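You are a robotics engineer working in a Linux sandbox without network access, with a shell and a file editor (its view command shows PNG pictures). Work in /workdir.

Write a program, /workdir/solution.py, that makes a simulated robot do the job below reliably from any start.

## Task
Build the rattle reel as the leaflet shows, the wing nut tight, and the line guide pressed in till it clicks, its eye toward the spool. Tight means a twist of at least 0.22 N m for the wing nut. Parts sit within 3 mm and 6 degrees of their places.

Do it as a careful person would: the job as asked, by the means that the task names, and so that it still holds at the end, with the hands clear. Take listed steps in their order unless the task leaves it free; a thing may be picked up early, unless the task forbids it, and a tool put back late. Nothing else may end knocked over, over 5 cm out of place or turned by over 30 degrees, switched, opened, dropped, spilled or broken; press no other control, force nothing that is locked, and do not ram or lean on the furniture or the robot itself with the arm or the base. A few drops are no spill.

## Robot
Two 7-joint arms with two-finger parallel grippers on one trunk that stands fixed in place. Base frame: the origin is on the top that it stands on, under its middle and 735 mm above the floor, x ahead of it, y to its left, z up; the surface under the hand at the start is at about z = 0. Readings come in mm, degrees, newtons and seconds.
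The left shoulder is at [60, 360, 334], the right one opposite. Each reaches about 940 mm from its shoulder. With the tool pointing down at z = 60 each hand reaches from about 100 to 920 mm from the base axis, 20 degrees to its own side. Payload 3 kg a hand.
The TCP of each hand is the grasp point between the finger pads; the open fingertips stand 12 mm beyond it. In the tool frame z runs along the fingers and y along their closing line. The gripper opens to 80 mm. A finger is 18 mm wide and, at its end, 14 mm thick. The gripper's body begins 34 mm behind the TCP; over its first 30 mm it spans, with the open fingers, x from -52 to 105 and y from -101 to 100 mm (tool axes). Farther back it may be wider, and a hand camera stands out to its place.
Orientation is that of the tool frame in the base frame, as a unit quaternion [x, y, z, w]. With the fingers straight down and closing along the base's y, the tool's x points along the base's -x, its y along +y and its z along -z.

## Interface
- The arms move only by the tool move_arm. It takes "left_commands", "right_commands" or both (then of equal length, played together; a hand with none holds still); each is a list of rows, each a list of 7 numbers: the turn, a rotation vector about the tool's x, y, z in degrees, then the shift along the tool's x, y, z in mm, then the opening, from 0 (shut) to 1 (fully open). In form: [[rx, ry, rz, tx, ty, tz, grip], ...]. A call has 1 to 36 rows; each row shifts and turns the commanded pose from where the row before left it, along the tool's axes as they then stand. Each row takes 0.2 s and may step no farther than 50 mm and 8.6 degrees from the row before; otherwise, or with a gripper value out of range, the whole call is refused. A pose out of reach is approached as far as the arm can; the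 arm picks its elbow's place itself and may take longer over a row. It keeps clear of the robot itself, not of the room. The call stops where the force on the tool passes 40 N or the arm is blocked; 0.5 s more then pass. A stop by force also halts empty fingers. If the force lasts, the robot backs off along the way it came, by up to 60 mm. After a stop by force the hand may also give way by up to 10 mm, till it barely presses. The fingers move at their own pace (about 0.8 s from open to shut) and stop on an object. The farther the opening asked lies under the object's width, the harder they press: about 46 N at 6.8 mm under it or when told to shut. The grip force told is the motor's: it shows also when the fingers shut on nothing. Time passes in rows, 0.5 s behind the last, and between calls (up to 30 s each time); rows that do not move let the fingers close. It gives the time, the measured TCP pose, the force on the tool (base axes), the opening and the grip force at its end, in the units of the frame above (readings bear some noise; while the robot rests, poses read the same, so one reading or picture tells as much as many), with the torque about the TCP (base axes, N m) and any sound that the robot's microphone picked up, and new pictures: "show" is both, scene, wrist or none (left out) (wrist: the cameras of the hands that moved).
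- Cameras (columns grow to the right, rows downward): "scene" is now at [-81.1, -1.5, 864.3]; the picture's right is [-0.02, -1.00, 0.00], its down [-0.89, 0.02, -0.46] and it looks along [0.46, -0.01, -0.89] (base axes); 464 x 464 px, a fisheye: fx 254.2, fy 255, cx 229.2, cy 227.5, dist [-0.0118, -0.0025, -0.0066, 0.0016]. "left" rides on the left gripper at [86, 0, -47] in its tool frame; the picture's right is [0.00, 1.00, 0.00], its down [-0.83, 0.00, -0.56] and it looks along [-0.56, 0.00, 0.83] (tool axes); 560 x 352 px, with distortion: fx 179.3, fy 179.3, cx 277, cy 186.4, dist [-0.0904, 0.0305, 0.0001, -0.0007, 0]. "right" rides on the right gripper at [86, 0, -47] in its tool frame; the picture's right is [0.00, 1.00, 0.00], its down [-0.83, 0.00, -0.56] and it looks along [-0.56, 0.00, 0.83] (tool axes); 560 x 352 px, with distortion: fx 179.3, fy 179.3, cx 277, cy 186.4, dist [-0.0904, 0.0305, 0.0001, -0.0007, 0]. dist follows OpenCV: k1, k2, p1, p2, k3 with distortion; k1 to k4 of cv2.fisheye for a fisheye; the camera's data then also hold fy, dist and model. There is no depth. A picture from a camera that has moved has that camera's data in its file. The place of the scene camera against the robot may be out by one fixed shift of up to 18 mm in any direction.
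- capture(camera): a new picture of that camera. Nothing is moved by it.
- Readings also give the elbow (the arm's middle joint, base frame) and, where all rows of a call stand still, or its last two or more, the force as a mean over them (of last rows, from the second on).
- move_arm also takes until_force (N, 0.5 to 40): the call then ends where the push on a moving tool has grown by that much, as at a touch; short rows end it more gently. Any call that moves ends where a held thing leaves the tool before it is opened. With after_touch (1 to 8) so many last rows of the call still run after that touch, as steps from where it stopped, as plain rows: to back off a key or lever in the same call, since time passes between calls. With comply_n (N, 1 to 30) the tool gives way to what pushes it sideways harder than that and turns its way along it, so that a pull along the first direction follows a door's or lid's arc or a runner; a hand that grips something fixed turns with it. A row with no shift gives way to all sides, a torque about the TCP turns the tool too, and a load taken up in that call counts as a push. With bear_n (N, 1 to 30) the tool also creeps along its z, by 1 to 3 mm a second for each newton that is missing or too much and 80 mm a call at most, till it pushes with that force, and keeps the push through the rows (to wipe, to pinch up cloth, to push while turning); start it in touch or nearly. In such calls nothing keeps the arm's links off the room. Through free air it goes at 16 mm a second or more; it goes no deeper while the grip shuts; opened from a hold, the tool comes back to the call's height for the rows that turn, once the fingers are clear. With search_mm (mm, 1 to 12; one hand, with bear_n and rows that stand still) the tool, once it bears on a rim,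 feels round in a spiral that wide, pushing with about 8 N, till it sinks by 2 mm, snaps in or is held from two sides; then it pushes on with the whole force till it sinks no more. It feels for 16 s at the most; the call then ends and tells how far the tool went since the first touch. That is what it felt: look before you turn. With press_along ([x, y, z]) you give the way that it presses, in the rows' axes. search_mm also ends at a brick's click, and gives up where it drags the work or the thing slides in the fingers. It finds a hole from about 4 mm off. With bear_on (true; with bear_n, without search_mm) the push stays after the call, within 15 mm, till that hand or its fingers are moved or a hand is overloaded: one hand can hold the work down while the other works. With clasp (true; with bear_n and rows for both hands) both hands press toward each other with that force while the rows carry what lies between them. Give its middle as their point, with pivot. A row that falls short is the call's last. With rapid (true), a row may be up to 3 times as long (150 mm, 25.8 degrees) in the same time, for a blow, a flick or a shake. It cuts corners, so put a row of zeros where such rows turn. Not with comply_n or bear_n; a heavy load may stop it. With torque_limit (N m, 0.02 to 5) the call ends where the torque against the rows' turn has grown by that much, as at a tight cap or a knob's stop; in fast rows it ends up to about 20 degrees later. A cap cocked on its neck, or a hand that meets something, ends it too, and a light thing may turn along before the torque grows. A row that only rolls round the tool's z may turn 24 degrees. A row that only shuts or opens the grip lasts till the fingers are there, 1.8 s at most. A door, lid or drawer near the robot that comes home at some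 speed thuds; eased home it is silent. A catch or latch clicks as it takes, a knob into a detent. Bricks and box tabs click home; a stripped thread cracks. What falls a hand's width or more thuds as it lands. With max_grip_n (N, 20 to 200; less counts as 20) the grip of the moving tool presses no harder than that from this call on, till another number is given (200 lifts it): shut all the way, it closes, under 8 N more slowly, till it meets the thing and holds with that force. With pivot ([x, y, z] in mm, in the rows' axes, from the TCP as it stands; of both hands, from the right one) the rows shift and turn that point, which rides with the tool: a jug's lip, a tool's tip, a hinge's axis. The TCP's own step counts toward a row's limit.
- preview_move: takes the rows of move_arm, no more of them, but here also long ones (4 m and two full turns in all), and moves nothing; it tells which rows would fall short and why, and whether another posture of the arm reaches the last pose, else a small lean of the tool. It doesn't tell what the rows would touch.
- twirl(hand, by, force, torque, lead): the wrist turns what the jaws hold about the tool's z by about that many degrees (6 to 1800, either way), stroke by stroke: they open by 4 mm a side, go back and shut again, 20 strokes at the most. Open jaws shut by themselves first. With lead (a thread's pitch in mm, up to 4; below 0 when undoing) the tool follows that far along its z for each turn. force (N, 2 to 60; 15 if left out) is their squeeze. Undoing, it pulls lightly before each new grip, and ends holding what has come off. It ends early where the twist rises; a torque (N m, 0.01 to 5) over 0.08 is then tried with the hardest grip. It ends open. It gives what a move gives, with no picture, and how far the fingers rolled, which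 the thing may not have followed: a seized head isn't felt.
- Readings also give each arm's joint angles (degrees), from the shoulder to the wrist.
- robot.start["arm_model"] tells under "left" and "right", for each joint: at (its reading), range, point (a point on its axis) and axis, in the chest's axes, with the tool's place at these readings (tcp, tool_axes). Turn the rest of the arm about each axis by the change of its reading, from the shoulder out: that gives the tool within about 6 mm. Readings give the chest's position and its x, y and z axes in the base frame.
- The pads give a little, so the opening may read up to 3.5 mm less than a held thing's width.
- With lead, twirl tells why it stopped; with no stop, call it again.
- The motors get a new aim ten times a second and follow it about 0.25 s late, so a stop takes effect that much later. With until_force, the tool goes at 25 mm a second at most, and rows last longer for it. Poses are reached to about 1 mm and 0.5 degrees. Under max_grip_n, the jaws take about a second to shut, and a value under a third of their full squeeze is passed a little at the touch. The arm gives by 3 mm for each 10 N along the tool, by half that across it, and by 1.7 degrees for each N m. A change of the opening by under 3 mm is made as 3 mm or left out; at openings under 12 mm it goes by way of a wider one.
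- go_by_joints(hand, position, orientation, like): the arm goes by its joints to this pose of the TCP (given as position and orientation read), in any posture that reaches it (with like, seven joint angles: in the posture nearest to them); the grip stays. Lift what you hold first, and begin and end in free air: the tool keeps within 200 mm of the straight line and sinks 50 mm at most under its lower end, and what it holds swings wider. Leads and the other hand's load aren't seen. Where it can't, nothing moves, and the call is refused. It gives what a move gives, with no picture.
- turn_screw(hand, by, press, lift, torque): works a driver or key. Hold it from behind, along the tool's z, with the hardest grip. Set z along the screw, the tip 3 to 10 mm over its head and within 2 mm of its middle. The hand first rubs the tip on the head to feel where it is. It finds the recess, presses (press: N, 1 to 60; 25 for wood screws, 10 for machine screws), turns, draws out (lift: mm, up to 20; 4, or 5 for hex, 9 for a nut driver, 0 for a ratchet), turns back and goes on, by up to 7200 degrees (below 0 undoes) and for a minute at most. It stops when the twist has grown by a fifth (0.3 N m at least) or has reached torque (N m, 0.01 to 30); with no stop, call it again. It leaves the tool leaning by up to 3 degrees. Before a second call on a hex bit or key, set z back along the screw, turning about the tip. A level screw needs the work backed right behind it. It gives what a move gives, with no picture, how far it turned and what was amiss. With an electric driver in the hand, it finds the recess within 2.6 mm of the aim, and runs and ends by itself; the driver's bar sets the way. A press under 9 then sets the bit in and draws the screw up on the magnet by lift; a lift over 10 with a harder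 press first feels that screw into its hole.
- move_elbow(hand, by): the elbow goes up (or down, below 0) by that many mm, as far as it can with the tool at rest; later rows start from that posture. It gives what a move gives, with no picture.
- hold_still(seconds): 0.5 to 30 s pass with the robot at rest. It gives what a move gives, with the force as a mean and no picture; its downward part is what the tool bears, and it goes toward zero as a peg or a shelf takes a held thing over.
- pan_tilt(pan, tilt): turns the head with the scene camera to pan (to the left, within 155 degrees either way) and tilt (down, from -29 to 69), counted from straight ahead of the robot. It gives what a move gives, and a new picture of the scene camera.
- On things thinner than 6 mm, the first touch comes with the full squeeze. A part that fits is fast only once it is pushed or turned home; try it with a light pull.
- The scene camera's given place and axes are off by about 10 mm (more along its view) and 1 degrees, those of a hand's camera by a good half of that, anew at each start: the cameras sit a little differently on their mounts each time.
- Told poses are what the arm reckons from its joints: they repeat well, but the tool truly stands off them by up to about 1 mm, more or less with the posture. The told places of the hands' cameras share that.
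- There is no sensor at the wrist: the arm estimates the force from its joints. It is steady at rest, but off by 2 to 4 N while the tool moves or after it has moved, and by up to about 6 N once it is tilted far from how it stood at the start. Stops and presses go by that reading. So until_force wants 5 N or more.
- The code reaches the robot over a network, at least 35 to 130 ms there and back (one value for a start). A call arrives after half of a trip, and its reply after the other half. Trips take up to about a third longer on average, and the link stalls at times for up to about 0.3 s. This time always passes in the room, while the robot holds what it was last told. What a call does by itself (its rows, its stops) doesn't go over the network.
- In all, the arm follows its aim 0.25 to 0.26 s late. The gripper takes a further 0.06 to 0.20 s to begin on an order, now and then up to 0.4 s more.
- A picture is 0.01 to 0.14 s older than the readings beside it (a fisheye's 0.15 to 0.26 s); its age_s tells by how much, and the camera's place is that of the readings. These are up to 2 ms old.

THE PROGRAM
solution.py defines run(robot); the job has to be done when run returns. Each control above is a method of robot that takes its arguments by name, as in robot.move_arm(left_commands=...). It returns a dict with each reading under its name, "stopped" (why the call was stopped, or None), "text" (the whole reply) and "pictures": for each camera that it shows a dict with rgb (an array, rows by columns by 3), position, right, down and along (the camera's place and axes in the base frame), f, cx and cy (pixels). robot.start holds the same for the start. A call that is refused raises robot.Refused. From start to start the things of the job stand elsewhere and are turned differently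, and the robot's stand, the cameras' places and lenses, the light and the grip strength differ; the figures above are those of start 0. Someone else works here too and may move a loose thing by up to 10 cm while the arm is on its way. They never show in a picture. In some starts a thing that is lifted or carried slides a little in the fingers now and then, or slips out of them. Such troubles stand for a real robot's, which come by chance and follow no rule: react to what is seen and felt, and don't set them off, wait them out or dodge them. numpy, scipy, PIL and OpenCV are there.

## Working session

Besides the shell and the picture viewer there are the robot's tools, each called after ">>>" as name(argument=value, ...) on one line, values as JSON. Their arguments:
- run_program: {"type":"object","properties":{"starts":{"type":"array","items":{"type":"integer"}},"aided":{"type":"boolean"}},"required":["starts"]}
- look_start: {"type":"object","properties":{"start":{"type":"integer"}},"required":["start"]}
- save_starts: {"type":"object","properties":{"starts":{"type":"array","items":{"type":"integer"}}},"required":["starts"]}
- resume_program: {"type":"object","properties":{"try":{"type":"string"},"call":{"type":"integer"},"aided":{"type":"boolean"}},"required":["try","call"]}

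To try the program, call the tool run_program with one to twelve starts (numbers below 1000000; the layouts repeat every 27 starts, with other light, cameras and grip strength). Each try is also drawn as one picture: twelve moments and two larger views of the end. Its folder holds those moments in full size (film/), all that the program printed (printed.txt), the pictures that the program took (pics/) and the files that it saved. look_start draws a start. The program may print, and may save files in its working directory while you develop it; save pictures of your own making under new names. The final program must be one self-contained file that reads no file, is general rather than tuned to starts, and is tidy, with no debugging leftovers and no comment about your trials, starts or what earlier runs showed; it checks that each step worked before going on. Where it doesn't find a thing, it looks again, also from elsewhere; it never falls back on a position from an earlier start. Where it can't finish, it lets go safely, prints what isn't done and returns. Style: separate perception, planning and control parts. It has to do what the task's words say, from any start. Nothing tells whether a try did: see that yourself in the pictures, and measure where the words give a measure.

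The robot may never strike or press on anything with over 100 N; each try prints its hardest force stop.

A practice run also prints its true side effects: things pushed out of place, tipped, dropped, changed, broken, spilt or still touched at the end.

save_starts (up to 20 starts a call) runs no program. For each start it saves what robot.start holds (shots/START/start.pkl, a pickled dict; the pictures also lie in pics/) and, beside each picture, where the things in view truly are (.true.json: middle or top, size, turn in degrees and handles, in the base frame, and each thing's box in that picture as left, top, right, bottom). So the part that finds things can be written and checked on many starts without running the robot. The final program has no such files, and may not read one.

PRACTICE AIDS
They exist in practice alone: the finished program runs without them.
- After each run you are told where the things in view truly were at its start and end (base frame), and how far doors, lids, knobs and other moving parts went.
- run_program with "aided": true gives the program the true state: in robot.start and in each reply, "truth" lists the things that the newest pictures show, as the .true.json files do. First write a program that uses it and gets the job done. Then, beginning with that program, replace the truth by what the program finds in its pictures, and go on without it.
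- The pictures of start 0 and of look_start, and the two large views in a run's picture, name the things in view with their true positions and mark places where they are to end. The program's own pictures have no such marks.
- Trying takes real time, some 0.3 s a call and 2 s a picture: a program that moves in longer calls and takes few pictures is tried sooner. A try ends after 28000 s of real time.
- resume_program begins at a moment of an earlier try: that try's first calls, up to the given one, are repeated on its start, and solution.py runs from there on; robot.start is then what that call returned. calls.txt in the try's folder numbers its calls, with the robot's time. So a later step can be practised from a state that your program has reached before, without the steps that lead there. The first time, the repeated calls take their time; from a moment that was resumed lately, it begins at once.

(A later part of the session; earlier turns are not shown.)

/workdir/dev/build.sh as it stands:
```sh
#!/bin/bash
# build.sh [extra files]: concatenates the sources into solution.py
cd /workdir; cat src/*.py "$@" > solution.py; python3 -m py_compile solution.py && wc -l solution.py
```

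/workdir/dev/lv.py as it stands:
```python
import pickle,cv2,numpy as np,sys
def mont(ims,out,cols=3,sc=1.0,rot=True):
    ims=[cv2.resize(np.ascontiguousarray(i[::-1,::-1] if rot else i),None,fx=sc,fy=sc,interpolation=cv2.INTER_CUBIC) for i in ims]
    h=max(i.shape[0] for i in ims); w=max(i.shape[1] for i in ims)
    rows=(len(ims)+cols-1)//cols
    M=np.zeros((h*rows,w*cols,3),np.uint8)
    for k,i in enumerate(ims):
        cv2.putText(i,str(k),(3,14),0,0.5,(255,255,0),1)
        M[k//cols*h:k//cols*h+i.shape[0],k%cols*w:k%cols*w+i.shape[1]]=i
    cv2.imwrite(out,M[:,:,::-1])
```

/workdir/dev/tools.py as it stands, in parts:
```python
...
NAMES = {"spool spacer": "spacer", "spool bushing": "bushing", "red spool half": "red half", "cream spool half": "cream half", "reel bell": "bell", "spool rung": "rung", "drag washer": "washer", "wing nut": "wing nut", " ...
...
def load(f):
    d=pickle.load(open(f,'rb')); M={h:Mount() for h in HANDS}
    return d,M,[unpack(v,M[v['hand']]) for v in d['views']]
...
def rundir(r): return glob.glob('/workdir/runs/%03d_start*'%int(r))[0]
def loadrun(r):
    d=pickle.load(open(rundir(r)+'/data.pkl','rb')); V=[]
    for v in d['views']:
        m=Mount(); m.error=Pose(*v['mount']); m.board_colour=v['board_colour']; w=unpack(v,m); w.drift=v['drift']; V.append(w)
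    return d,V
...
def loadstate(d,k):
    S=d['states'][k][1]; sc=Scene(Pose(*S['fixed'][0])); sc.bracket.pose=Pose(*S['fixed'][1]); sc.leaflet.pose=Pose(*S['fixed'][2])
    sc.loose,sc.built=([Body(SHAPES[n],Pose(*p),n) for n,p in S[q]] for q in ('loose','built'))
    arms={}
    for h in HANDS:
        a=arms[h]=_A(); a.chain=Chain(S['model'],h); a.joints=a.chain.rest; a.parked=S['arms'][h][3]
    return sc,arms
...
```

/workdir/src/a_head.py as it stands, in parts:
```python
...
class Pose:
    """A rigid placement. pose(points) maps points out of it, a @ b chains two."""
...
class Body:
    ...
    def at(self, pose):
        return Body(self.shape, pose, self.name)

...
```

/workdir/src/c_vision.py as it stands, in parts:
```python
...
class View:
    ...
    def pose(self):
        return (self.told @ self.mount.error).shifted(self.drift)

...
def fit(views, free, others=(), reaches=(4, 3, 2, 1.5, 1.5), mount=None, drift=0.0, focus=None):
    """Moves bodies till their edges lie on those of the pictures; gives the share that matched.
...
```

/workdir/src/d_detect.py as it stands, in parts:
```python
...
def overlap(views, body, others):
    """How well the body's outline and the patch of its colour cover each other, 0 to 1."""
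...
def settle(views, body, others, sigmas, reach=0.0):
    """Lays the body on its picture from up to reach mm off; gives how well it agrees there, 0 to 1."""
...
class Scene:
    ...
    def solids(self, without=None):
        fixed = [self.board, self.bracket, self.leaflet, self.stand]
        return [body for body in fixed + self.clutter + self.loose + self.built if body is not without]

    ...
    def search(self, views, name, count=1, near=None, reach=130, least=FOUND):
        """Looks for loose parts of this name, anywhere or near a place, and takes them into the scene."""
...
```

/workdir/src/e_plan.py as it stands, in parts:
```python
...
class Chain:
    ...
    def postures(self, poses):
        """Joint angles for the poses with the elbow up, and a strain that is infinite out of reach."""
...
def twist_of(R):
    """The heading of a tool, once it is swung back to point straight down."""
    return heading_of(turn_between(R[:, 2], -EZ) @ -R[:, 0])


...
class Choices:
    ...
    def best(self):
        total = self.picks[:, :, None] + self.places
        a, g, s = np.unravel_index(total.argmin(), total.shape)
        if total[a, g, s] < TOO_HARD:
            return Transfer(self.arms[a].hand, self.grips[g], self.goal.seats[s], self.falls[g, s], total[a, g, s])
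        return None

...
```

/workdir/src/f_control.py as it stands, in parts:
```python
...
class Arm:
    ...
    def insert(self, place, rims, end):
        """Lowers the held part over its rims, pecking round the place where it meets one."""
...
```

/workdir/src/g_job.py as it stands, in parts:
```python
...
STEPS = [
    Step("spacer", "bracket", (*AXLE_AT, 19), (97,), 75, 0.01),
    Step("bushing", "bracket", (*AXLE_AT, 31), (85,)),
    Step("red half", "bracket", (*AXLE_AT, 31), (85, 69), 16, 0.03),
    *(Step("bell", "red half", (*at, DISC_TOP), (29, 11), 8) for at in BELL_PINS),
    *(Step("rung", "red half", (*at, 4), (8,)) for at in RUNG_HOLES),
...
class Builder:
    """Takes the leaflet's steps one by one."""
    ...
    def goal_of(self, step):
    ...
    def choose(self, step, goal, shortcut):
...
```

```bash
cd /workdir; cat src/c_vision.py; cat dev/x_dbg.py dev/resume.py dev/tools.py dev/rec.py
```

```text
# ======================================================================================
# Perception: cameras and edge fitting
# ======================================================================================

class Mount:
    """How a camera truly sits on its mount, against its told place (in the camera's axes)."""

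    def __init__(self):
        self.error = Pose()
        self.board_colour = np.zeros(3)


class View:
    """One picture with the place that it was taken from."""

    def __init__(self, picture, mount, tool=None, opening=80.0):
        self.rgb = np.ascontiguousarray(picture["rgb"][:, :, :3])
        self.image = cv2.GaussianBlur(self.rgb.astype(np.float32), (0, 0), 0.6)
        self.focal = np.array([picture["f"], picture.get("fy", picture["f"])], float)
        self.centre = np.array([picture["cx"], picture["cy"]], float)
        self.dist = np.r_[picture.get("dist", []), np.zeros(5)][:5]
        self.fisheye = picture.get("model") == "fisheye"
        axes = np.array([picture["right"], picture["down"], picture["along"]], float).T
        self.told = Pose(picture["position"], Rotation.from_matrix(axes).as_matrix())
        self.mount, self.tool, self.opening = mount, None, opening
        if tool is not None:
            self.tool = Pose(tool.p, self.told.R @ CAMERA_IN_TOOL.R.T)
            self.told = self.tool @ CAMERA_IN_TOOL
        self.drift = np.zeros(3)
        self.fields = {}

    @property
    def pose(self):
        return (self.told @ self.mount.error).shifted(self.drift)

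    @property
    def eye(self):
        return self.pose.p

    def gripper(self):
        return [] if self.tool is None else [Body(gripper_shape(self.opening), self.tool.shifted(self.drift))]

    def project(self, points):
        """Pixels of the points, and which of them fall inside the picture."""
        q = self.pose.local(points)
        k = self.dist
        if self.fisheye:
            side = np.maximum(np.hypot(q[:, 0], q[:, 1]), 1e-9)
            a = np.arctan2(side, q[:, 2])
            scale = a * (1 + k[0] * a ** 2 + k[1] * a ** 4 + k[2] * a ** 6 + k[3] * a ** 8) / side
            flat, ahead = q[:, :2] * scale[:, None], a < 1.05
        else:
            x, y = (q[:, :2] / np.maximum(q[:, 2:], 1e-3)).T
            r2 = x * x + y * y
            scale = 1 + k[0] * r2 + k[1] * r2 ** 2 + k[4] * r2 ** 3
            flat = np.c_[x * scale + 2 * k[2] * x * y + k[3] * (r2 + 2 * x * x),
                         y * scale + k[2] * (r2 + 2 * y * y) + 2 * k[3] * x * y]
            ahead = (q[:, 2] > 5) & (r2 < 3.5)
        pixels = np.clip(flat * self.focal + self.centre, -1e4, 1e4)
        size = np.array(self.rgb.shape[1::-1])
        return pixels, ahead & (pixels > 4).all(1) & (pixels < size - 5).all(1)

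    def rays(self, pixels):
        K = np.array([[self.focal[0], 0, self.centre[0]], [0, self.focal[1], self.centre[1]], [0, 0, 1]])
        pixels = np.array(pixels, float).reshape(-1, 1, 2)
        if self.fisheye:
            flat = cv2.fisheye.undistortPoints(pixels, K, self.dist[:4])
        else:
            flat = cv2.undistortPointsIter(pixels, K, self.dist, None, None, (3, 40, 1e-8))
        return unit(np.c_[flat[:, 0], np.ones(len(flat))]) @ self.pose.R.T

    def on_level(self, pixels, z):
        rays = self.rays(pixels)
        return self.eye + rays * ((z - self.eye[2]) / np.minimum(rays[:, 2], -1e-3))[:, None]

    def colours(self, pixels, image=None):
        """The picture's colours at an array of pixels of any shape."""
        image = self.image if image is None else image
        flat = np.asarray(pixels, np.float32).reshape(-1, 2)
        padded = np.resize(flat, (-(-len(flat) // 1000) * 1000, 2)).reshape(-1, 1000, 2)
        if not len(flat):
            return np.zeros((*np.shape(pixels)[:-1], image[0, 0].size))
        values = cv2.remap(image, padded, None, cv2.INTER_CUBIC, borderMode=cv2.BORDER_REPLICATE)
        return values.reshape(len(padded) * 1000, -1)[:len(flat)].reshape(*np.shape(pixels)[:-1], -1)

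    def tones(self):
        red, green, blue = np.log(self.image + 6).transpose(2, 0, 1)
        return np.dstack([red - green, blue - green, green])

    def likeness(self, name):
        """Per pixel, 0 to 1: how much more it has this thing's colour than the board's or the table's."""
        def fitness(kind):
            usual, shading = COLOURS[kind]
            spread = np.diag([0.04, 0.045, 0.16]) ** 2 + np.outer(shading, shading)
            gap = self.tones - self.mount.board_colour - usual
            return np.exp(-0.5 * (gap @ np.linalg.inv(spread) * gap).sum(2))

        if name not in self.fields:
            own = fitness(name)
            share = (own / (own + fitness("board") + fitness("table") + 0.003)).astype(np.float32)
            self.fields[name] = cv2.medianBlur(share, 5)
        return self.fields[name]

    def sees(self, points, others=(), grow=0.5):
        seen = self.project(points)[1]
        for other in [*others, *self.gripper()]:
            seen[seen] = ~other.hides(self.eye, points[seen], grow)
        return seen


def visible_edges(view, body, others=(), on_gripper=False):
    """Points of the body's edges in view, with their pixels, normals in the picture and darkness."""
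    points, tangents, dark = body.shape.edges(body.pose.local(view.eye))
    points, tangents = body.pose(points), tangents @ body.pose.R.T
    lifted = points + 1.2 * unit(view.eye - points)
    seen = ~body.hides(view.eye, lifted, -0.3)
    seen &= view.project(points)[1] if on_gripper else view.sees(lifted, [b for b in others if b is not body], 0.8)
    points, tangents, dark = points[seen], tangents[seen], dark[seen]
    pixels = view.project(points)[0]
    along = unit(view.project(points + 0.1 * tangents)[0] - pixels)
    return points, pixels, np.c_[-along[:, 1], along[:, 0]], dark


def edge_strength(view, pixels, normals, dark, reach):
    """Contrast across each edge point at offsets along its normal: (offsets, strengths)."""
    offsets = np.arange(-reach - 1.0, reach + 1.01, 0.5)
    along = np.c_[normals[:, 1], -normals[:, 0]]
    across = pixels[:, None] + offsets[:, None] * normals[:, None]
    profile = sum(view.colours(across + side * along[:, None]) for side in (-0.8, 0.0, 0.8)) / 3
    slope = profile[:, 2:] - profile[:, :-2]
    strength = np.linalg.norm(slope, axis=2)
    return offsets[1:-1], np.where(dark[:, None] * slope.sum(2) < 0, 0.0, strength)


def match_edges(view, pixels, normals, dark, reach):
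    """For each edge point: how far off along its normal the picture's edge lies, and a weight."""
    offsets, strength = edge_strength(view, pixels, normals, dark, reach)
    before, here, after = strength[:, :-2], strength[:, 1:-1], strength[:, 2:]
    nearness = np.exp(-0.5 * (offsets[1:-1] / (0.6 * reach)) ** 2)
    merit = np.where((here > before) & (here >= after), np.sqrt(here) * nearness, 0.0)
    rows, best = np.arange(len(pixels)), merit.argmax(1)
    a, b, c = before[rows, best], here[rows, best], after[rows, best]
    offset = offsets[1:-1][best] + 0.25 * (a - c) / np.minimum(a - 2 * b + c, -1e-6)
    found = merit[rows, best] > 0
    return np.where(found, offset, 0.0), found * np.clip((b - 3.0) / 12.0, 0, 1)


def fit(views, free, others=(), reaches=(4, 3, 2, 1.5, 1.5), mount=None, drift=0.0, focus=None):
    """Moves bodies till their edges lie on those of the pictures; gives the share that matched.

    free lists (body, sigmas) or (body, sigmas, frame): how far the body may shift along (mm) and
    turn about (degrees) the frame's axes. With mount, those are the same for the cameras' mounts,
    which the fingers then help to fix; drift is how far each view may stand off its told place.
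    Edges near the focus count most.
    """
    mounts = list({id(v.mount): v.mount for v in views}.values()) if mount is not None else []
    to_radians = np.array([1, 1, 1, *[np.pi / 180] * 3])
    sigmas = np.concatenate([np.array(f[1]) * to_radians for f in free] +
                            [np.array(mount) * to_radians for _ in mounts] + [np.full(3 * len(views), drift)])
    frames = [f[2] if len(f) > 2 else Pose(f[0].pose.p) for f in free]
    bodies = [f[0] for f in free]
    first_view = 6 * (len(free) + len(mounts))
    total = np.zeros(len(sigmas))
    share = 0.0
    for reach in reaches:
        rows, misses, weights = [], [], []
        for v, view in enumerate(views):
            items = list(enumerate(bodies))
            if mounts and view.tool is not None:
                items.append((None, Body(finger_marks(view.opening), view.tool.shifted(view.drift))))
            for b, body in items:
                points, pixels, normals, dark = visible_edges(view, body, [*bodies, *others], b is None)
                if not len(points):
                    continue
                miss, weight = match_edges(view, pixels, normals, dark, reach)
                if focus is not None:
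                    weight = weight / (1 + (np.linalg.norm(points - focus, axis=1) / 70) ** 2)
                g = np.stack([((view.project(points + 0.05 * e)[0] - pixels) * normals).sum(1) / 0.05
                              for e in np.eye(3)], 1)
                J = np.zeros((len(points), len(sigmas)))
                if b is not None:
                    J[:, 6 * b:6 * b + 6] = np.c_[g @ frames[b].R, np.cross(points - frames[b].p, g) @ frames[b].R]
                    J[:, first_view + 3 * v:first_view + 3 * v + 3] = -g
                if mounts:
                    m, cam = 6 * (len(free) + mounts.index(view.mount)), view.pose
                    J[:, m:m + 6] = -np.c_[g @ cam.R, np.cross(points - cam.p, g) @ cam.R]
                rows.append(J * sigmas)
                misses.append(miss)
                weights.append(weight)
        if not rows:
            return 0.0
        J, miss, weight = np.vstack(rows), np.concatenate(misses), np.concatenate(weights)
        step = np.zeros(len(sigmas))
        for scale in (0.7 * reach, 0.5 * reach, 0.35 * reach, 0.3 * reach):
            w = weight / (1 + ((miss - J @ step) / scale) ** 2) ** 2 / 0.7 ** 2
            step = np.linalg.solve(J.T @ (J * w[:, None]) + np.eye(len(step)), J.T @ (w * miss) - total)
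        share = float(np.mean(weight * (np.abs(miss - J @ step) < 0.7)))
        total += step
        step = step * sigmas
        for b, body in enumerate(bodies):
            shift, spin = frames[b].R @ step[6 * b:6 * b + 3], frames[b].R @ step[6 * b + 3:6 * b + 6]
            body.pose = body.pose.turned(Rotation.from_rotvec(spin).as_matrix(), frames[b].p).shifted(shift)
            frames[b] = frames[b].shifted(shift)
        for k, m in enumerate(mounts):
            d = step[6 * (len(free) + k):][:6]
            m.error = m.error @ Pose(d[:3], Rotation.from_rotvec(d[3:]).as_matrix())
        for v, view in enumerate(views):
            view.drift = view.drift + step[first_view + 3 * v:][:3]
    return share


def edge_field(view, blur):
    """Per pixel, the doubled direction of the edge there; its length nears 1 on a clear edge."""
    if blur not in view.fields:
        gx = cv2.Sobel(view.image, cv2.CV_32F, 1, 0, scale=0.25)
        gy = cv2.Sobel(view.image, cv2.CV_32F, 0, 1, scale=0.25)
        xx, yy, xy = (gx * gx).sum(2), (gy * gy).sum(2), (gx * gy).sum(2)
        field = np.dstack([xx - yy, 2 * xy]) / (xx + yy + 12.0 ** 2)[:, :, None]
        view.fields[blur] = cv2.GaussianBlur(field, (0, 0), blur)
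    return view.fields[blur]


def scan(views, body, shifts, others=(), blur=1.0, most=250, on_gripper=False):
    """How well the body's edges agree with the pictures (-1 to 1) at each of the shifts."""
    score, count = np.zeros(len(shifts)), 0
    for view in views:
        points, _, normals, _ = visible_edges(view, body, others, on_gripper)
        keep = slice(None, None, len(points) // most + 1)
        points, (nx, ny) = points[keep], normals[keep].T
        if len(points):
            pixels = view.project((points + shifts[:, None]).reshape(-1, 3))[0]
            size = np.array(view.rgb.shape[1::-1])
            col, row = np.clip(np.rint(pixels), 0, size - 1).astype(int).T
            field = edge_field(view, blur)[row, col].reshape(len(shifts), -1, 2)
            score += field[:, :, 0] @ (nx * nx - ny * ny) + field[:, :, 1] @ (2 * nx * ny)
            count += len(points)
    return score / max(count, 20)


def grid(reach, step, axes=(EX, EY)):
    ticks = np.arange(-round(reach / step), round(reach / step) + 1) * step
    return np.array(list(itertools.product(ticks, repeat=len(axes)))) @ np.array(axes)


# ---- development driver
import traceback, base64, zlib
np.set_printoptions(precision=1, suppress=True, linewidth=170)
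VIEWS = []; VERBOSE = True
def truth_near(robot, name, p):
    c = [t for t in (robot.truth or []) if NAMES.get(t['name']) == name and np.linalg.norm(np.array(t['centre']) - p) < 25]
    return min(c, key=lambda t: np.linalg.norm(np.array(t['centre']) - p)) if c else None
def hook(cls, name, after=None, before=None):
    f = getattr(cls, name)
    def g(self, *a, **k):
        b = before(self, *a, **k) if before else None
        r = f(self, *a, **k)
        if after: after(self, r, b, *a, **k)
        return r
    setattr(cls, name, g)
def _look(arm, v, b): VIEWS.append((v, pack(v, hand=arm.hand, n=arm.robot.n, truth=arm.robot.truth, held=None if arm.held is None else (arm.held.name, arm.held.pose.p, arm.held.pose.R))))
def _flush():
    for i, x in enumerate(VIEWS):
        if isinstance(x, tuple): x[1]['drift'] = x[0].drift; x[1]['mount'] = (x[0].mount.error.p, x[0].mount.error.R); x[1]['board_colour'] = x[0].mount.board_colour; VIEWS[i] = x[1]
hook(Arm, 'look', _look)
def _fetch(B, T, p0, C, headroom):
    if T is None: print(' no transfer'); return
    arm = B.arms[T.hand]; part = C.part
    print(' take%s %s c%.1f lean %d hd %.0f>%.0f fall %.0f agr %.2f moved' % ('' if headroom != 40 else ' ASIDE tilt %.0f>%.0f' % (part.pose.tilt, T.seat.tilt), T.hand[0], T.cost, np.degrees(np.arcsin(-arm.pose.R[2, 0])), twist_of(arm.pose.R), twist_of((T.seat @ T.grip.pose).R), T.fall, B.scene.agreement), part.pose.p - p0, 'w %.1f/%.0f' % (arm.width, T.grip.width))
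hook(Builder, 'fetch', _fetch, lambda B, C, *a: C.part.pose.p)
def _align(B, place, h0, arm, step, seat):
    print(' held %.2f d' % B.held_share, arm.held.pose(arm.grip.pinch) - h0(arm.grip.pinch), Rotation.from_matrix(arm.held.pose.R @ h0.R.T).as_rotvec(degrees=True), 'off', arm.offset, ('yaw %.1f' % B.scene.fitted('red half').pose.yaw if step.carrier != 'bracket' else ''))
hook(Builder, 'align', _align, lambda B, arm, *a: arm.held.pose)
def _lower(arm, short, b, place, rims=(), end=0):
    if arm.reply['stopped']: print('  touch', 'holding' if arm.held else 'empty', arm.pose.p - place.p, 'F', arm.force)
hook(Arm, 'lower', _lower)
def _verify(B, r, b, arm, part):
    t = truth_near(B.robot, part.name, part.middle)
    print(' seen %.2f n%d' % (B.agreement, B.count), B.seen.pose.p - part.pose.p, 'true', t and (np.array(t['centre']) - part.middle, t['yaw'], t['tilt']))
hook(Builder, 'verify', _verify)
def state(B):
    P = lambda q: (q.p, q.R)
    return dict(fixed=[P(b.pose) for b in (B.scene.board, B.scene.bracket, B.scene.leaflet)], loose=[(b.name, P(b.pose)) for b in B.scene.loose], built=[(b.name, P(b.pose)) for b in B.scene.built],
                arms={h: (P(a.mount.error), a.mount.board_colour, a.offset, a.parked, a.opening) for h, a in B.arms.items()}, model={k: MODEL[k] for k in ('arm_model', 'chest position', 'chest axes')})
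def restore(robot, S):
    robot.start = {**robot.start, **S['model']}
    B = Builder.__new__(Builder); B.robot = robot; B.scene = sc = Scene(Pose(*S['fixed'][0])); sc.bracket.pose = Pose(*S['fixed'][1]); sc.leaflet.pose = Pose(*S['fixed'][2])
    sc.loose, sc.built = ([Body(SHAPES[n], Pose(*p), n) for n, p in S[k]] for k in ('loose', 'built'))
    B.rig = Rig(robot, sc); B.arms = B.rig.arms; B.last_seen = {}
    for h, (e, c, o, pk, op) in S['arms'].items():
        a = B.arms[h]; a.mount.error = Pose(*e); a.mount.board_colour = c; a.correct(o); a.parked = pk; a.opening = op
    return B
def run(robot):
    global MODEL
    robot = Rec(robot); states = {}; first = 0
    try:
        if 'RESUME' in globals():
            first, S = pickle.loads(zlib.decompress(base64.b64decode(RESUME))); B = restore(robot, S); MODEL = robot.start; robot.n = BASE
            if 'experiment' in globals(): experiment(B); first = 99; k = 98
        else:
            MODEL = robot.start; B = Builder(robot); B.survey()
        for k, step in list(enumerate(STEPS))[first:globals().get('LAST', 99)]:
            _flush(); states[k] = (robot.n, state(B))
            print(k, step.name, 'call', robot.n, 't %.0f' % robot.last['time'], 'short', robot.short)
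            B.build(step)
        states[k + 1] = (robot.n, state(B))
    except Exception:
        print(traceback.format_exc()[-500:]); print(robot.last['text'][:500])
    _flush(); pickle.dump(dict(views=VIEWS, states=states, previews=robot.previews), open('data.pkl', 'wb'))
import pickle,sys,glob,zlib,base64,os
r=glob.glob('/workdir/runs/%03d_start*'%int(sys.argv[1]))[0]; k=int(sys.argv[2])
n,S=pickle.load(open(r+'/data.pkl','rb'))['states'][k]
open('/workdir/dev/_resume.py','w').write('RESUME=%r\nBASE=%d\n'%(base64.b64encode(zlib.compress(pickle.dumps((k,S)))),n))
os.system('/workdir/dev/build.sh dev/rec.py dev/x_dbg.py dev/_resume.py '+' '.join(sys.argv[3:]))
print(os.path.basename(r),'call',n)
import pickle,sys,glob,os
from lv import mont
exec(''.join(open(f).read() for f in sorted(glob.glob('/workdir/src/*.py'))))
np.set_printoptions(precision=2,suppress=True,linewidth=160)
def overlay(view,bodies,others=(),sc=4,pad=12,box=None,grip=False,draw=True):
    E=[visible_edges(view,b,[*bodies,*others],grip)[1] for b in bodies]; A=np.vstack(E)
    if box is None:
        if not len(A): return np.zeros((20,20,3),np.uint8)
        lo=np.maximum(A.min(0)-pad,0).astype(int); hi=np.minimum(A.max(0)+pad,view.rgb.shape[1::-1]).astype(int)
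    else: lo,hi=np.array(box[:2]),np.array(box[2:])
    if sc>20: sc=sc/max(hi-lo)
    im=cv2.resize(view.rgb[lo[1]:hi[1],lo[0]:hi[0]],None,fx=sc,fy=sc,interpolation=cv2.INTER_CUBIC)
    if draw:
      for e,col in zip(E,itertools.cycle([(0,255,0),(0,255,255),(255,0,255)])):
        for q in (e-lo+0.5)*sc-0.5: cv2.circle(im,(int(q[0]*16),int(q[1]*16)),10,col,-1,cv2.LINE_AA,4)
    return im
def old_views():
    M={h:Mount() for h in HANDS}
    for h,d in [('left',[2.69,-2.22,-3.37]),('right',[3.66,2.7,-1])]:
        M[h].error=Pose(np.array(d)@CAMERA_IN_TOOL.R,Rotation.from_rotvec([-.5,.28,-.28],degrees=True).as_matrix())
    out=[]
    for f in ['005','006']:
        out.append([View(v['pic'],M[v['h']],Pose(*v['pose']),v['w']) for v in pickle.load(open(f'/workdir/runs/{f}_start0/views.pkl','rb'))])
    return M,out[0],out[1]
def measure(views,make,dims,pose,sig,reaches=(5,4,3,2,2,1.5,1.5),others=(),dsig=2.0,drift=0.3,fixed=()):
    """joint fit of dimensions and pose"""
    keys=[k for k in dims if k not in fixed]; dims=dict(dims); body=Body(make(**dims),pose); n=len(keys)
    S=np.r_[np.full(n,dsig),np.array(sig)*[1,1,1,.01745,.01745,.01745],np.full(3*len(views),drift)]; tot=np.zeros(len(S))
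    for reach in reaches:
        JJ=[];MM=[];WW=[]
        for v,view in enumerate(views):
            eye=body.pose.local(view.eye); P0=body.pose(body.shape.edges(eye)[0])
            pts,px,nr,dk=visible_edges(view,body,others)
            if not len(pts): continue
            idx=np.array([np.abs(P0-p).sum(1).argmin() for p in pts])
            m,w=match_edges(view,px,nr,dk,reach)
            g=np.stack([((view.project(pts+0.05*e)[0]-px)*nr).sum(1)/0.05 for e in np.eye(3)],1)
            J=np.zeros((len(pts),len(S)))
            for i,k in enumerate(keys):
                for h in (1e-5,-1e-5):
                    P1=body.pose(make(**{**dims,k:dims[k]+h}).edges(eye)[0])
                    if len(P1)==len(P0): J[:,i]=((P1-P0)[idx]*g).sum(1)/h; break
            J[:,n:n+6]=np.c_[g,np.cross(pts-body.pose.p,g)]; J[:,n+6+3*v:n+9+3*v]=-g
            JJ.append(J*S);MM.append(m);WW.append(w)
        J,m,w0=np.vstack(JJ),np.concatenate(MM),np.concatenate(WW); st=np.zeros(len(S))
        for sc in (.7*reach,.5*reach,.35*reach,.3*reach):
            w=w0/(1+((m-J@st)/sc)**2)**2/.49; H=J.T@(J*w[:,None])+np.eye(len(S)); st=np.linalg.solve(H,J.T@(w*m)-tot)
        tot+=st; d=st*S
        for i,k in enumerate(keys): dims[k]+=d[i]
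        body=Body(make(**dims),body.pose.turned(Rotation.from_rotvec(d[n+3:n+6]).as_matrix()).shifted(d[n:n+3]))
        for v,view in enumerate(views): view.drift=view.drift+d[n+6+3*v:n+9+3*v]
    sd=np.sqrt(np.diag(np.linalg.inv(H)))*S
    print(' '.join('%s=%.2f(%.2f)'%(k,dims[k],sd[i]) for i,k in enumerate(keys)),'| p',body.pose.p,'yaw %.2f tilt %.2f'%(body.pose.yaw,body.pose.tilt),'share %.2f'%np.mean(w0*(np.abs(m-J@st)<.7)))
    return body
NAMES = {"spool spacer": "spacer", "spool bushing": "bushing", "red spool half": "red half", "cream spool half": "cream half", "reel bell": "bell", "spool rung": "rung", "drag washer": "washer", "wing nut": "wing nut", "line guide": "guide"}
def unpack(v,mount):
    tool=Pose(*v['tool']); cam=tool@CAMERA_IN_TOOL
    pic=dict(rgb=cv2.imdecode(v['jpg'],1),f=v['focal'][0],fy=v['focal'][1],cx=v['centre'][0],cy=v['centre'][1],dist=v['dist'],position=cam.p,right=cam.R[:,0],down=cam.R[:,1],along=cam.R[:,2])
    w=View(pic,mount,tool,v['opening']); w.meta=v; return w
def load(f):
    d=pickle.load(open(f,'rb')); M={h:Mount() for h in HANDS}
    return d,M,[unpack(v,M[v['hand']]) for v in d['views']]
def show_mount(m): return 't',(CAMERA_IN_TOOL.R@m.error.p).round(2),'r',Rotation.from_matrix(m.error.R).as_rotvec(degrees=True).round(2)
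def cal(s):
    d,M,V=load(f'/workdir/runs/010_start{s}/data.pkl'); c=pickle.load(open('/workdir/dev/cal.pkl','rb'))[s]
    for h in HANDS: M[h].error=Pose(*c[0][h])
    for v,dr in zip(V,c[1]): v.drift=dr
    sc=Scene(Pose(*c[2])); sc.bracket.pose=Pose(*c[3]); return d,sc,V
STARTS=[0,2,3,7,8,9,12,21,23,24]
def crop(v,c,r,size=260):
    px=v.project(np.array([c],float))[0][0]; rr=r*179/np.linalg.norm(v.eye-c)*1.1
    m=np.array([[size/2/rr,0,size/2-px[0]*size/2/rr],[0,size/2/rr,size/2-px[1]*size/2/rr]])
    return cv2.warpAffine(v.rgb,m,(size,size),flags=cv2.INTER_CUBIC),m
def cropover(v,body,r,size=260,others=(),c=None):
    im,m=crop(v,body.pose([0,0,body.shape.skin(50)[:,2].max()/2]) if c is None else c,r,size)
    for q in visible_edges(v,body,others)[1]@m[:,:2].T+m[:,2]: cv2.circle(im,(int(q[0]*16),int(q[1]*16)),12,(0,255,0),-1,cv2.LINE_AA,4)
    return im
def true_bodies(d):
    out=[]
    for t in d['truth']:
        if t['name'] in NAMES:
            n=NAMES[t['name']]; b=Body(SHAPES[n],upright([*t['centre'][:2],t['centre'][2]-t['size'][2]/2],t['yaw']),n); b.t=t
            if t['tilt']<3: b.pose.p[2]=t['foot_top_z'][0]
            out.append(b)
    return out
def rundir(r): return glob.glob('/workdir/runs/%03d_start*'%int(r))[0]
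def loadrun(r):
    d=pickle.load(open(rundir(r)+'/data.pkl','rb')); V=[]
    for v in d['views']:
        m=Mount(); m.error=Pose(*v['mount']); m.board_colour=v['board_colour']; w=unpack(v,m); w.drift=v['drift']; V.append(w)
    return d,V
class _A: pass
def loadstate(d,k):
    S=d['states'][k][1]; sc=Scene(Pose(*S['fixed'][0])); sc.bracket.pose=Pose(*S['fixed'][1]); sc.leaflet.pose=Pose(*S['fixed'][2])
    sc.loose,sc.built=([Body(SHAPES[n],Pose(*p),n) for n,p in S[q]] for q in ('loose','built'))
    arms={}
    for h in HANDS:
        a=arms[h]=_A(); a.chain=Chain(S['model'],h); a.joints=a.chain.rest; a.parked=S['arms'][h][3]
    return sc,arms
def heldbody(v):
    n,p,R=v.meta['held']; return Body(SHAPES[n],v.tool.shifted(v.drift)@Pose(p,R),n)


# ---- development recorder
import pickle, time as _time
NAMES = {"spool spacer": "spacer", "spool bushing": "bushing", "red spool half": "red half", "cream spool half": "cream half", "reel bell": "bell", "spool rung": "rung", "drag washer": "washer", "wing nut": "wing nut", "line guide": "guide"}
class Rec:
    def __init__(s, robot):
        s._r = robot; s.start = robot.start; s.Refused = robot.Refused; s.n = 0; s.truth = robot.start.get("truth"); s.last = robot.start; s.spent = {}; s.previews = []; s.short = 0
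    def __getattr__(s, name):
        f = getattr(s._r, name)
        def call(*a, **k):
            t = _time.time(); r = f(*a, **k); s.n += 1
            key = name + ('+pic' if r.get('pictures') else ''); c = s.spent.setdefault(key, [0, 0.]); c[0] += 1; c[1] += _time.time() - t
            if r.get("truth"): s.truth = r["truth"]
            if name == 'preview_move':
                h = list(k)[0][:-9]; s.previews.append((h, s.last[h + '_position'], s.last[h + '_orientation'], s.last[h + '_joint angles'], list(k.values())[0], r['text'])); s.short += 'fall short' in r['text']
            elif 'time' in r:
                s.last = r
                if 'out of reach' in r['text']: print('  REACH', s.n, r['text'][:200].replace('\n', ' | '))
            return r
        return call
def pack(view, **k):
    return dict(jpg=cv2.imencode('.png', view.rgb)[1], focal=view.focal, centre=view.centre, dist=view.dist, tool=(view.tool.p, view.tool.R), opening=view.opening, **k)
```

```bash
cd /workdir; cut -c1-170 runs/015_start5/printed.txt | head -90; cat > dev/t.py <<'E'
import sys; sys.path.insert(0,'dev')
from tools import *
d,V=loadrun(15)
sc,arms=loadstate(d,14)
for h in arms: arms[h].hand=h
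B=Builder.__new__(Builder); B.scene=sc; B.arms=arms
step=STEPS[14]; print(step.name,[(b.name,b.pose.p,b.pose.tilt) for b in sc.loose])
goal=B.goal_of(step)
C=B.choose(step,goal,True); print(C.goal is goal, C.best())
print(len(d['previews']))
for p in d['previews'][-5:]: print(p[0],p[1],p[5][:300])
E
python3 dev/t.py
```

```text
0 spacer call 28 t 47 short 1
 take l c1.6 lean -10 hd -105>0 fall 53 agr 0.94 moved [ 0.4 -0.2  0. ] w 22.9/24
 held 0.71 d [ 0.1 -0.  -0.4] [-0.1  1.  -0. ] off [ 0.3  0.2 -0.5] 
 seen 0.88 n102 [-0.6  0.3  0.1] true (array([-1. , -0.6, -0.6]), 135.0, 0)
1 bushing call 45 t 87 short 1
 take l c1.5 lean 0 hd -15>-15 fall 0 agr 0.83 moved [ 1.8 -0.5  0. ] w 11.1/12
 held 0.90 d [-0.1  0.1 -0.8] [-0.   0.9 -0. ] off [ 1.   0.4 -0.4] 
 seen 0.78 n155 [ 0.3  0.2 -1. ] true (array([-1. , -0.6, -0.1]), -36.0, 0)
2 red half call 62 t 113 short 1
 take l c2.3 lean -9 hd -23>-22 fall 10 agr 0.78 moved [0.3 0.1 0.1] w 19.9/22
 held 0.64 d [-0.2 -0.  -0.7] [0.  0.4 0.2] off [0.1 0.4 0.1] 
 seen 0.74 n534 [-0.6  0.5 -0.4] true (array([-1. ,  0.4, -0.6]), -45.0, 0)
3 bell call 79 t 139 short 1
 take ASIDE tilt 0>0 r c0.8 lean 0 hd -71>45 fall 0 agr 0.58 moved [-1.  -0.7 -0. ] w 13.9/14
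 take l c2.9 lean -10 hd -30>-135 fall 0 agr 0.60 moved [ 0.6 -0.4  0. ] w 14.1/14
 held 0.66 d [-0.1  0.  -0.4] [0. 0. 0.] off [ 0.6  0.4 -1. ] yaw 75.4
 seen 0.00 n0 [0. 0. 0.] true (array([-0.2, -0.3,  0.5]), -6.0, 0)
4 bell call 117 t 220 short 3
 take r c2.7 lean -19 hd -46>105 fall 0 agr 0.70 moved [-1.1 -0.9 -0. ] w 13.4/14
 held 0.63 d [-0.1 -0.1 -0.4] [-0.1  0.8 -0. ] off [-0.2 -0.  -0.9] yaw 75.7
 seen 0.00 n0 [0. 0. 0.] true (array([ 0.7, -0.3,  0.9]), -96.0, 0)
5 bell call 136 t 252 short 3
 no transfer
 take ASIDE tilt 0>0 r c5.4 lean -20 hd 34>165 fall 0 agr 0.70 moved [ 0.3 -0.8 -0. ] w 13.0/14
 take r c2.3 lean -20 hd 150>-14 fall 0 agr 0.54 moved [0.1 0.  0. ] w 14.1/14
 held 0.65 d [ 0.1 -0.3 -0.4] [-0.   0.2 -0. ] off [ 0.6  0.7 -0.5] yaw 75.6
 seen 0.00 n0 [0. 0. 0.] true (array([-1.3, -0.6,  0.5]), 72.0, 0)
6 rung call 224 t 356 short 45
 take r c0.4 lean -10 hd 15>46 fall 0 agr 0.44 moved [ 1.  -0.3  0. ] w 8.6/10
 held 0.80 d [0.2 0.1 0. ] [-0.   0.7 -0. ] off [ 0.2  0.  -1. ] yaw 75.6
 seen 0.91 n96 [-0.1 -0.2  1.2] true (array([-1. , -0.7,  0.5]), -14.0, 0)
7 rung call 241 t 383 short 45
 take l c0.6 lean 0 hd -45>-59 fall 0 agr 0.54 moved [ 0.4 -0.4  0. ] w 8.8/10
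 held 0.92 d [ 0.1  0.1 -0.9] [-0.2  0.7 -0. ] off [ 0.7  0.1 -0.7] yaw 75.5
 seen 0.93 n96 [-0.3 -0.2  2.8] true (array([-0.2, -1.3,  0.5]), -60.0, 0)
8 rung call 262 t 416 short 47
 take l c0.1 lean 0 hd -45>-29 fall 0 agr 0.46 moved [ 0.4 -0.5 -0. ] w 8.8/10
 held 0.91 d [ 0.2  0.1 -0.3] [-0.3  0.6 -0. ] off [ 0.7  0.4 -1.2] yaw 76.4
 seen 0.92 n96 [-0.  -0.   1.2] true (array([-0.3, -0.5,  0.5]), -28.0, 0)
9 rung call 279 t 442 short 47
 take l c0.1 lean 0 hd -15>-59 fall 0 agr 0.54 moved [ 0.8 -0.7  0. ] w 8.8/10
 held 0.87 d [ 0.1 -0.  -0.3] [-0.1  0.6  0. ] off [ 0.3 -0.  -1.2] yaw 76.5
 seen 0.90 n96 [-0.2 -0.1  1.6] true (array([ 0.2, -0.1,  0.5]), -88.0, 0)
10 rung call 296 t 468 short 47
 take l c0.7 lean 9 hd -45>-178 fall 0 agr 0.38 moved [ 0.6 -0.5  0. ] w 8.8/10
 held 0.81 d [ 0.1  0.  -0.6] [ 0.   0.8 -0. ] off [-0.1  0.1 -0.8] yaw 77.3
 seen 0.90 n96 [0.2 0.7 2.3] true (array([-0.7,  0.7,  0.4]), -178.0, 0)
11 rung call 313 t 495 short 47
Trying again: the rung lies a little off.
 take l c0.8 lean 10 hd -60>-118 fall 0 agr 0.35 moved [-0.1  0.3  0. ] w 8.8/10
 held 0.88 d [ 0.4 -0.1  0.3] [ 0.2  4.2 -0. ] off [ 0.3 -0.5 -1.3] yaw 78.4
 seen 0.90 n96 [0.2 0.1 1.6] true (array([-0.3, -0.7,  0.4]), -102.0, 0)
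12 cream half call 334 t 524 short 47
 take l c0.1 lean 0 hd -142>-139 fall 0 agr 0.87 moved [ 0.4 -0.2 -0.1] w 25.2/26
 held 0.75 d [ 0.1 -0.1 -0. ] [ 0.2 -0.1 -0.2] off [ 0.4 -0.2 -0.7] yaw 78.4
  touch holding [-0.3 -0.7  4.5] F [0.2 0.8 0.9]
 seen 0.81 n445 [ 0.9 -0.2  0.2] true (array([ 1.2, -0.8,  0.3]), -41.0, 0)
13 washer call 353 t 550 short 47
 take l c0.4 lean 0 hd -120>-120 fall 2 agr 0.76 moved [ 0.2 -0.3  0. ] w 23.9/26
 held 0.74 d [-0.3 -0.1 -0.4] [0.1 1.3 0. ] off [-0.1 -0.1 -1.3] 
 seen 0.84 n103 [-0.1 -0.1 -1.1] true (array([ 0. ,  0.4, -0.1]), -46.0, 0)
14 wing nut call 370 t 570 short 47
 no transfer
 no transfer
 no transfer
 no transfer
 no transfer
 no transfer
 no transfer
 no transfer
 no transfer
 no transfer
Traceback (most recent call last):
  File "solution.py", line 1909, in run
    B.build(step)
    ~~~~~~~^^^^^^
  File "solution.py", line 1798, in build
    raise Stuck(f"the {step.name} isn't in its place")
<run_path>.Stuck: the wing nut isn't in its place

time: 569.5
left_position: [304.2, -214.0, 151.1]
left_orientation: [0.867, 0.499, -0.009, 0.009]
left_wrist_force: [1.0, 1.2, -1.7]
left_mean force: [1.14, 1.19, -1.65]
left_wrist_torque: [0.13, 0.06, 0.12]
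left_width: 33.0
left_grasp_force: 0.1
left_joint angles: [43.0, 28.1, 25.1, 111.5, -15.8, 42.6, -43.2]
left_elbow: [192.9, 187.9, 577.8]
wing nut [('guide', array([ 429.45, -410.7 ,   18.  ]), 0.0), ('wing nut', array([ 244.37, -255.46,   12.25]), 0.406950069653759)]
False Transfer(hand='left', grip=Grip(pose=<tools.Pose object at 0x7f3c50e6f0b0>, pinch=array([19.39,  0.  , 13.23]), width=4, cost=np.float64(5.945174147013364)), seat=<tools.Pose object at 0x7f3c50e0edb0>, fall=np.float64(0.2612980663896366), cost=np.float64(6.781502942295893))
156
left [304.2, -214.0, 151.1] left hand would fall short: row 13, 14, 15 (row 13: the arm would meet the robot's body; short by 30.0 mm and 3.0 degrees; no clear posture reaches the last pose from here; it does with the tool turned by [-25.0, -9.0, -15.0] degrees about the base axes)
left [304.2, -214.0, 151.1] left hand would fall short: row 9, 10, 11 (row 9: the arm would meet the robot's body; short by 4.0 mm and 4.0 degrees; no clear posture reaches the last pose from here; it does with the tool turned by [-25.0, -9.0, -15.0] degrees about the base axes)
left [304.2, -214.0, 151.1] left hand would fall short: row 9, 10, 11 (row 9: the arm would meet the robot's body; short by 7.0 mm and 3.0 degrees; no clear posture reaches the last pose from here; it does with the tool turned by [-25.0, -9.0, -15.0] degrees about the base axes)
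left [304.2, -214.0, 151.1] left hand would fall short: row 9, 10, 11 (row 9: the arm would meet the robot's body; short by 11.0 mm and 3.0 degrees; no clear posture reaches the last pose from here; it does with the tool turned by [-25.0, -9.0, -15.0] degrees about the base axes)
left [304.2, -214.0, 151.1] left hand would fall short: row 13, 14, 15 (row 13: the arm would meet the robot's body; short by 30.0 mm and 3.0 degrees; no clear posture reaches the last pose from here; it does with the tool turned by [-25.0, -9.0, -15.0] degrees about the base axes)
```

```bash
cd /workdir; cat > dev/t.py <<'E'
import sys,re,collections; sys.path.insert(0,'dev')
from tools import *
d=pickle.load(open(rundir(15)+'/data.pkl','rb'))
sc,arms=loadstate(d,14)
C=collections.Counter(); seen=set()
for h,p,q,j,rows,text in d['previews']:
    if 'fall short' not in text: continue
    P=Pose(p,Rotation.from_quat(q).as_matrix()); poses=[]
    for r in rows:
        P=P@Pose(r[3:6],Rotation.from_rotvec(r[:3],degrees=True).as_matrix()); poses.append(P)
    m=re.search(r'\(row (\d+): ([^;]*); short by ([\d.]+) mm and ([\d.]+)',text); k=int(m[1])-1
    key=(h,tuple((poses[k].p/10).round()),round(twist_of(poses[k].R)/10))
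    if key in seen: continue
    seen.add(key)
    J,s=arms[h].chain.postures([poses[k]])
    print(h[0],k+1,len(rows),m[2][-22:],m[3],m[4],poses[k].p.round(),'hd %.0f ax'%twist_of(poses[k].R),poses[k].axis,J[0].round(),s.round(1),'other' if 'no clear' not in text else '')
print(arms['left'].chain.limits, arms['left'].chain.points)
E
python3 dev/t.py | cut -c1-190
```

```text
r 5 15  meet the robot's body 45.0 17.0 [ 330. -444.  242.] hd 85 ax [ 0.21 -0.16 -0.97] [-15. -55.   0. 181.  -9.  40. -94.] [inf] other
r 4 14 (1 is at the shoulder) 37.0 7.0 [ 203. -204.  210.] hd 16 ax [ 0.  0. -1.] [ 48. -64.   0. 185.  -0.  58.  32.] [inf] other
r 10 18 (1 is at the shoulder) 28.0 3.0 [ 222. -345.  299.] hd -54 ax [ 0. -0. -1.] [  5. -87.   0. 179.  -0.  89.  59.] [3.3] other
r 5 15 (1 is at the shoulder) 7.0 7.0 [ 305. -241.  156.] hd 46 ax [ 0.19 -0.1  -0.98] [ 26. -32.   0. 182. -25.  25.   3.] [inf] other
r 10 15 (1 is at the shoulder) 36.0 14.0 [ 325. -260.  115.] hd -65 ax [ 0.2   0.22 -0.96] [ 36. -12.   0. 175.  87.   4.  14.] [1.6] other
r 2 13 (1 is at the shoulder) 52.0 0.0 [ 333. -400.  151.] hd -131 ax [ 0.45  0.51 -0.74] [-22. -26.   0. 179.  78.  41.  41.] [3.3] other
r 2 16 (1 is at the shoulder) 4.0 8.0 [ 333. -400.  104.] hd -124 ax [ 0.44  0.5  -0.74] [-21. -10.   0. 174.  92.  39.  16.] [1.5] other
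r 2 16 (1 is at the shoulder) 19.0 8.0 [ 332. -382.  104.] hd -124 ax [ 0.42  0.47 -0.78] [-14. -12.   0. 175.  97.  34.  18.] [1.8] other
r 14 16 (1 is at the shoulder) 6.0 4.0 [ 332. -400.  101.] hd 49 ax [ 0.34  0.38 -0.86] [ -11.  -11.    0.  174.   90.   26. -146.] [1.4] other
r 2 7 (1 is at the shoulder) 2.0 6.0 [ 333. -400.  101.] hd -131 ax [ 0.4   0.45 -0.8 ] [-16. -11.   0. 174.  92.  33.  27.] [1.4] other
r 2 19 (1 is at the shoulder) 7.0 8.0 [ 333. -395.  104.] hd -124 ax [ 0.44  0.5  -0.75] [-19. -10.   0. 175.  93.  38.  16.] [1.6] other
r 8 15 (1 is at the shoulder) 10.0 8.0 [ 332. -301.  152.] hd -50 ax [-0.08  0.07 -0.99] [ 11. -25.   0. 175.   8.  35.  55.] [1.5] other
r 8 15 (1 is at the shoulder) 11.0 4.0 [ 320. -167.  153.] hd -50 ax [-0.  0. -1.] [ 36. -18.   0. 170.   0.  28.  87.] [0.5] other
r 7 15 (1 is at the shoulder) 15.0 8.0 [ 438. -326.  152.] hd -65 ax [ 0.04  0.05 -1.  ] [  5.  -9.   0. 161.   6.  25.  65.] [0.] other
r 7 15 (1 is at the shoulder) 28.0 15.0 [ 461. -368.  152.] hd -65 ax [ 0.04  0.05 -1.  ] [ -1.  -5.   0. 157.   6.  26.  58.] [0.] other
r 7 11 (1 is at the shoulder) 15.0 8.0 [ 331. -270.  151.] hd -66 ax [-0.13  0.24 -0.96] [ 14. -22.   0. 173.  27.  37.  57.] [0.9] other
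r 6 11 (1 is at the shoulder) 11.0 3.0 [ 320. -167.  152.] hd -81 ax [-0.  0. -1.] [ 37. -17.   0. 170.   0.  28. 117.] [1.2] other
r 6 11 (1 is at the shoulder) 43.0 15.0 [ 461. -309.  151.] hd -81 ax [-0.  0. -1.] [  7.  -4.   0. 155.   0.  29.  88.] [0.2] other
r 5 11 (1 is at the shoulder) 13.0 4.0 [ 444. -372.  151.] hd -95 ax [ 0.06  0.07 -1.  ] [ -2.  -8.   0. 161.  11.  24.  83.] [0.2] other
r 2 13 (1 is at the shoulder) 50.0 0.0 [ 333. -399.  151.] hd 49 ax [ 0.22  0.25 -0.94] [ -8. -29.   0. 181.  45.  23. -99.] [inf] other
r 4 17 (1 is at the shoulder) 3.0 11.0 [ 333. -400.  105.] hd 20 ax [ 0.22  0.25 -0.94] [ -3. -12.   0. 175.  75.  16. -96.] [1.8] other
r 2 17 (1 is at the shoulder) 16.0 6.0 [ 332. -382.  101.] hd 42 ax [ 0.21  0.23 -0.95] [   4.  -11.    0.  175.   79.   13. -115.] [1.8] other
r 9 16 (1 is at the shoulder) 12.0 13.0 [ 331. -291.  152.] hd -36 ax [-0.08 -0.   -1.  ] [ 14. -24.   0. 174.   2.  35.  48.] [1.4] other
r 9 16 (1 is at the shoulder) 11.0 12.0 [ 322. -171.  152.] hd -36 ax [-0.03 -0.02 -1.  ] [ 36. -17.   0. 169.   0.  30.  72.] [0.2] other
r 7 16 (1 is at the shoulder) 4.0 2.0 [ 429. -331.  152.] hd -65 ax [ 0.06  0.06 -1.  ] [  4. -11.   0. 164.   8.  23.  62.] [0.] other
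r 7 16 (1 is at the shoulder) 14.0 8.0 [ 450. -370.  152.] hd -65 ax [ 0.06  0.06 -1.  ] [ -2.  -7.   0. 160.   9.  24.  55.] [0.] other
r 5 11 (1 is at the shoulder) 26.0 13.0 [ 330. -329.  151.] hd 85 ax [ 0.03  0.25 -0.97] [   4.  -28.    0.  179.   30.   30. -107.] [3.3] other
r 6 11 (1 is at the shoulder) 31.0 7.0 [ 320. -167.  152.] hd 99 ax [ 0.  0. -1.] [ 37. -18.   0. 170.   0.  28. -63.] [0.3] other
r 5 11 (1 is at the shoulder) 42.0 14.0 [ 424. -335.  151.] hd 85 ax [ 0.07  0.07 -1.  ] [  4. -11.   0. 165.  11.  22. -91.] [0.] other
r 4 11 (1 is at the shoulder) 12.0 4.0 [ 399. -384.  151.] hd 71 ax [ 0.13  0.15 -0.98] [ -3. -16.   0. 170.  26.  21. -98.] [0.4] other
r 2 16 (1 is at the shoulder) 3.0 4.0 [ 330. -402.  101.] hd 41 ax [ 0.23  0.26 -0.94] [  -3.  -11.    0.  175.   78.   16. -121.] [1.7] other
r 4 14 (1 is at the shoulder) 20.0 4.0 [ 248. -296.  212.] hd 16 ax [-0.09 -0.09 -0.99] [ 21. -60.   0. 182.  -3.  65.   7.] [inf] other
l 9 11  meet the robot's body 4.0 4.0 [ 220. -240.  127.] hd 147 ax [ 0.57 -0.37 -0.73] [ 77.  26.   0. 120. -90.  28. -55.] [0.2] 
[[-164.  -99. -164.    6. -164.  -33. -209.]
 [ 164.   99.  164.  174.  164.  179.  119.]] [[ 59.83 360.01 334.  ]
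 [ 59.83 360.01 334.  ]
 [140.34 296.23 632.9 ]
 [198.75 244.44 606.1 ]
 [489.4  -11.5  540.5 ]
 [489.4  -11.5  540.5 ]
 [555.21 -69.89 433.5 ]]
```

```bash
cd /workdir; ls shots | tr '\n' ' '; cat > dev/t.py <<'E'
import sys,json,collections; sys.path.insert(0,'dev')
from tools import *
names=collections.Counter()
for s in range(27):
    f=glob.glob(f'shots/{s}/pics/*scene*.true.json')
    if not f: continue
    T=json.load(open(f[0])); T=T if isinstance(T,list) else T.get('things',T)
    out=[]
    for t in T:
        names[t['name']]+=1
        if NAMES.get(t['name']) in ('bell','cream half','wing nut'):
            r=np.hypot(t['centre'][0]-304,t['centre'][1]+215)
            if r<135: out.append('%s %.0f'%(NAMES[t['name']][:4],r))
    print(s,out,end='; ')
print(names)
d,V=loadrun(15)
for k in range(6,12):
    sc,arms=loadstate(d,k); n0=d['states'][k][0]; n1=d['states'][k+1][0]
    for v in V:
        if n0<v.meta['n']<n1-3 and v.meta['held'] is None:
            p=min((b for b in sc.loose if b.name=='rung'),key=lambda b:np.linalg.norm(b.pose.p[:2]-v.tool.p[:2])); b=p.at(p.pose)
            sh=fit([v],[(b,(3,3,.1,.2,.2,0),Pose(b.middle))],sc.solids(p),reaches=(4,3,2,1.5)); b2=p.at(p.pose)
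            print(k,'share %.2f ov %.2f'%(sh,overlap([v],b,sc.solids(p))),b.pose.p-p.pose.p,'%.2f'%settle([v],b2,sc.solids(p),(3,3,.1,.2,.2,0),4.0),b2.pose.p-p.pose.p)
E
python3 dev/t.py
```

```text
0 1 10 11 12 13 14 15 16 17 18 19 2 20 21 22 23 24 25 26 3 4 5 6 7 8 9 0 []; 1 ['bell 131']; 2 []; 3 ['bell 93']; 4 ['bell 94']; 5 ['wing 72']; 6 []; 7 ['bell 105']; 8 ['wing 124']; 9 []; 10 []; 11 ['bell 89']; 12 ['crea 129', 'bell 78', 'bell 127']; 13 ['bell 118']; 14 ['bell 97', 'bell 128']; 15 []; 16 []; 17 ['bell 73']; 18 ['bell 131']; 19 ['bell 124', 'bell 75']; 20 []; 21 ['wing 101']; 22 ['wing 87']; 23 ['bell 78']; 24 ['bell 81', 'bell 95']; 25 ['bell 121', 'bell 126']; 26 ['bell 113', 'wing 130']; Counter({'spool rung': 162, 'reel bell': 78, 'spool bushing': 27, 'red spool half': 27, 'cream spool half': 27, 'drag washer': 27, 'wing nut': 27, 'line guide': 27, 'spool spacer': 24, 'reel leaflet': 6})
6 share 0.72 ov 0.27 [ 0.97 -0.32  0.01] 0.44 [ 0.96 -0.31  0.01]
7 share 0.96 ov 0.30 [ 0.38 -0.39  0.01] 0.54 [ 0.38 -0.39  0.01]
8 share 0.77 ov 0.28 [ 0.37 -0.5  -0.  ] 0.46 [ 0.37 -0.5  -0.  ]
9 share 0.97 ov 0.30 [ 0.78 -0.67  0.01] 0.54 [ 0.79 -0.68  0.01]
10 share 0.55 ov 0.26 [ 0.52 -0.39  0.01] 0.38 [ 0.64 -0.52  0.  ]
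11 share 0.62 ov 0.24 [-0.01 -0.05  0.  ] 0.37 [ 1.62 -3.19  0.01]
11 share 0.55 ov 0.24 [ 0.07 -0.36  0.  ] 0.36 [ 0.07 -0.36  0.  ]
```

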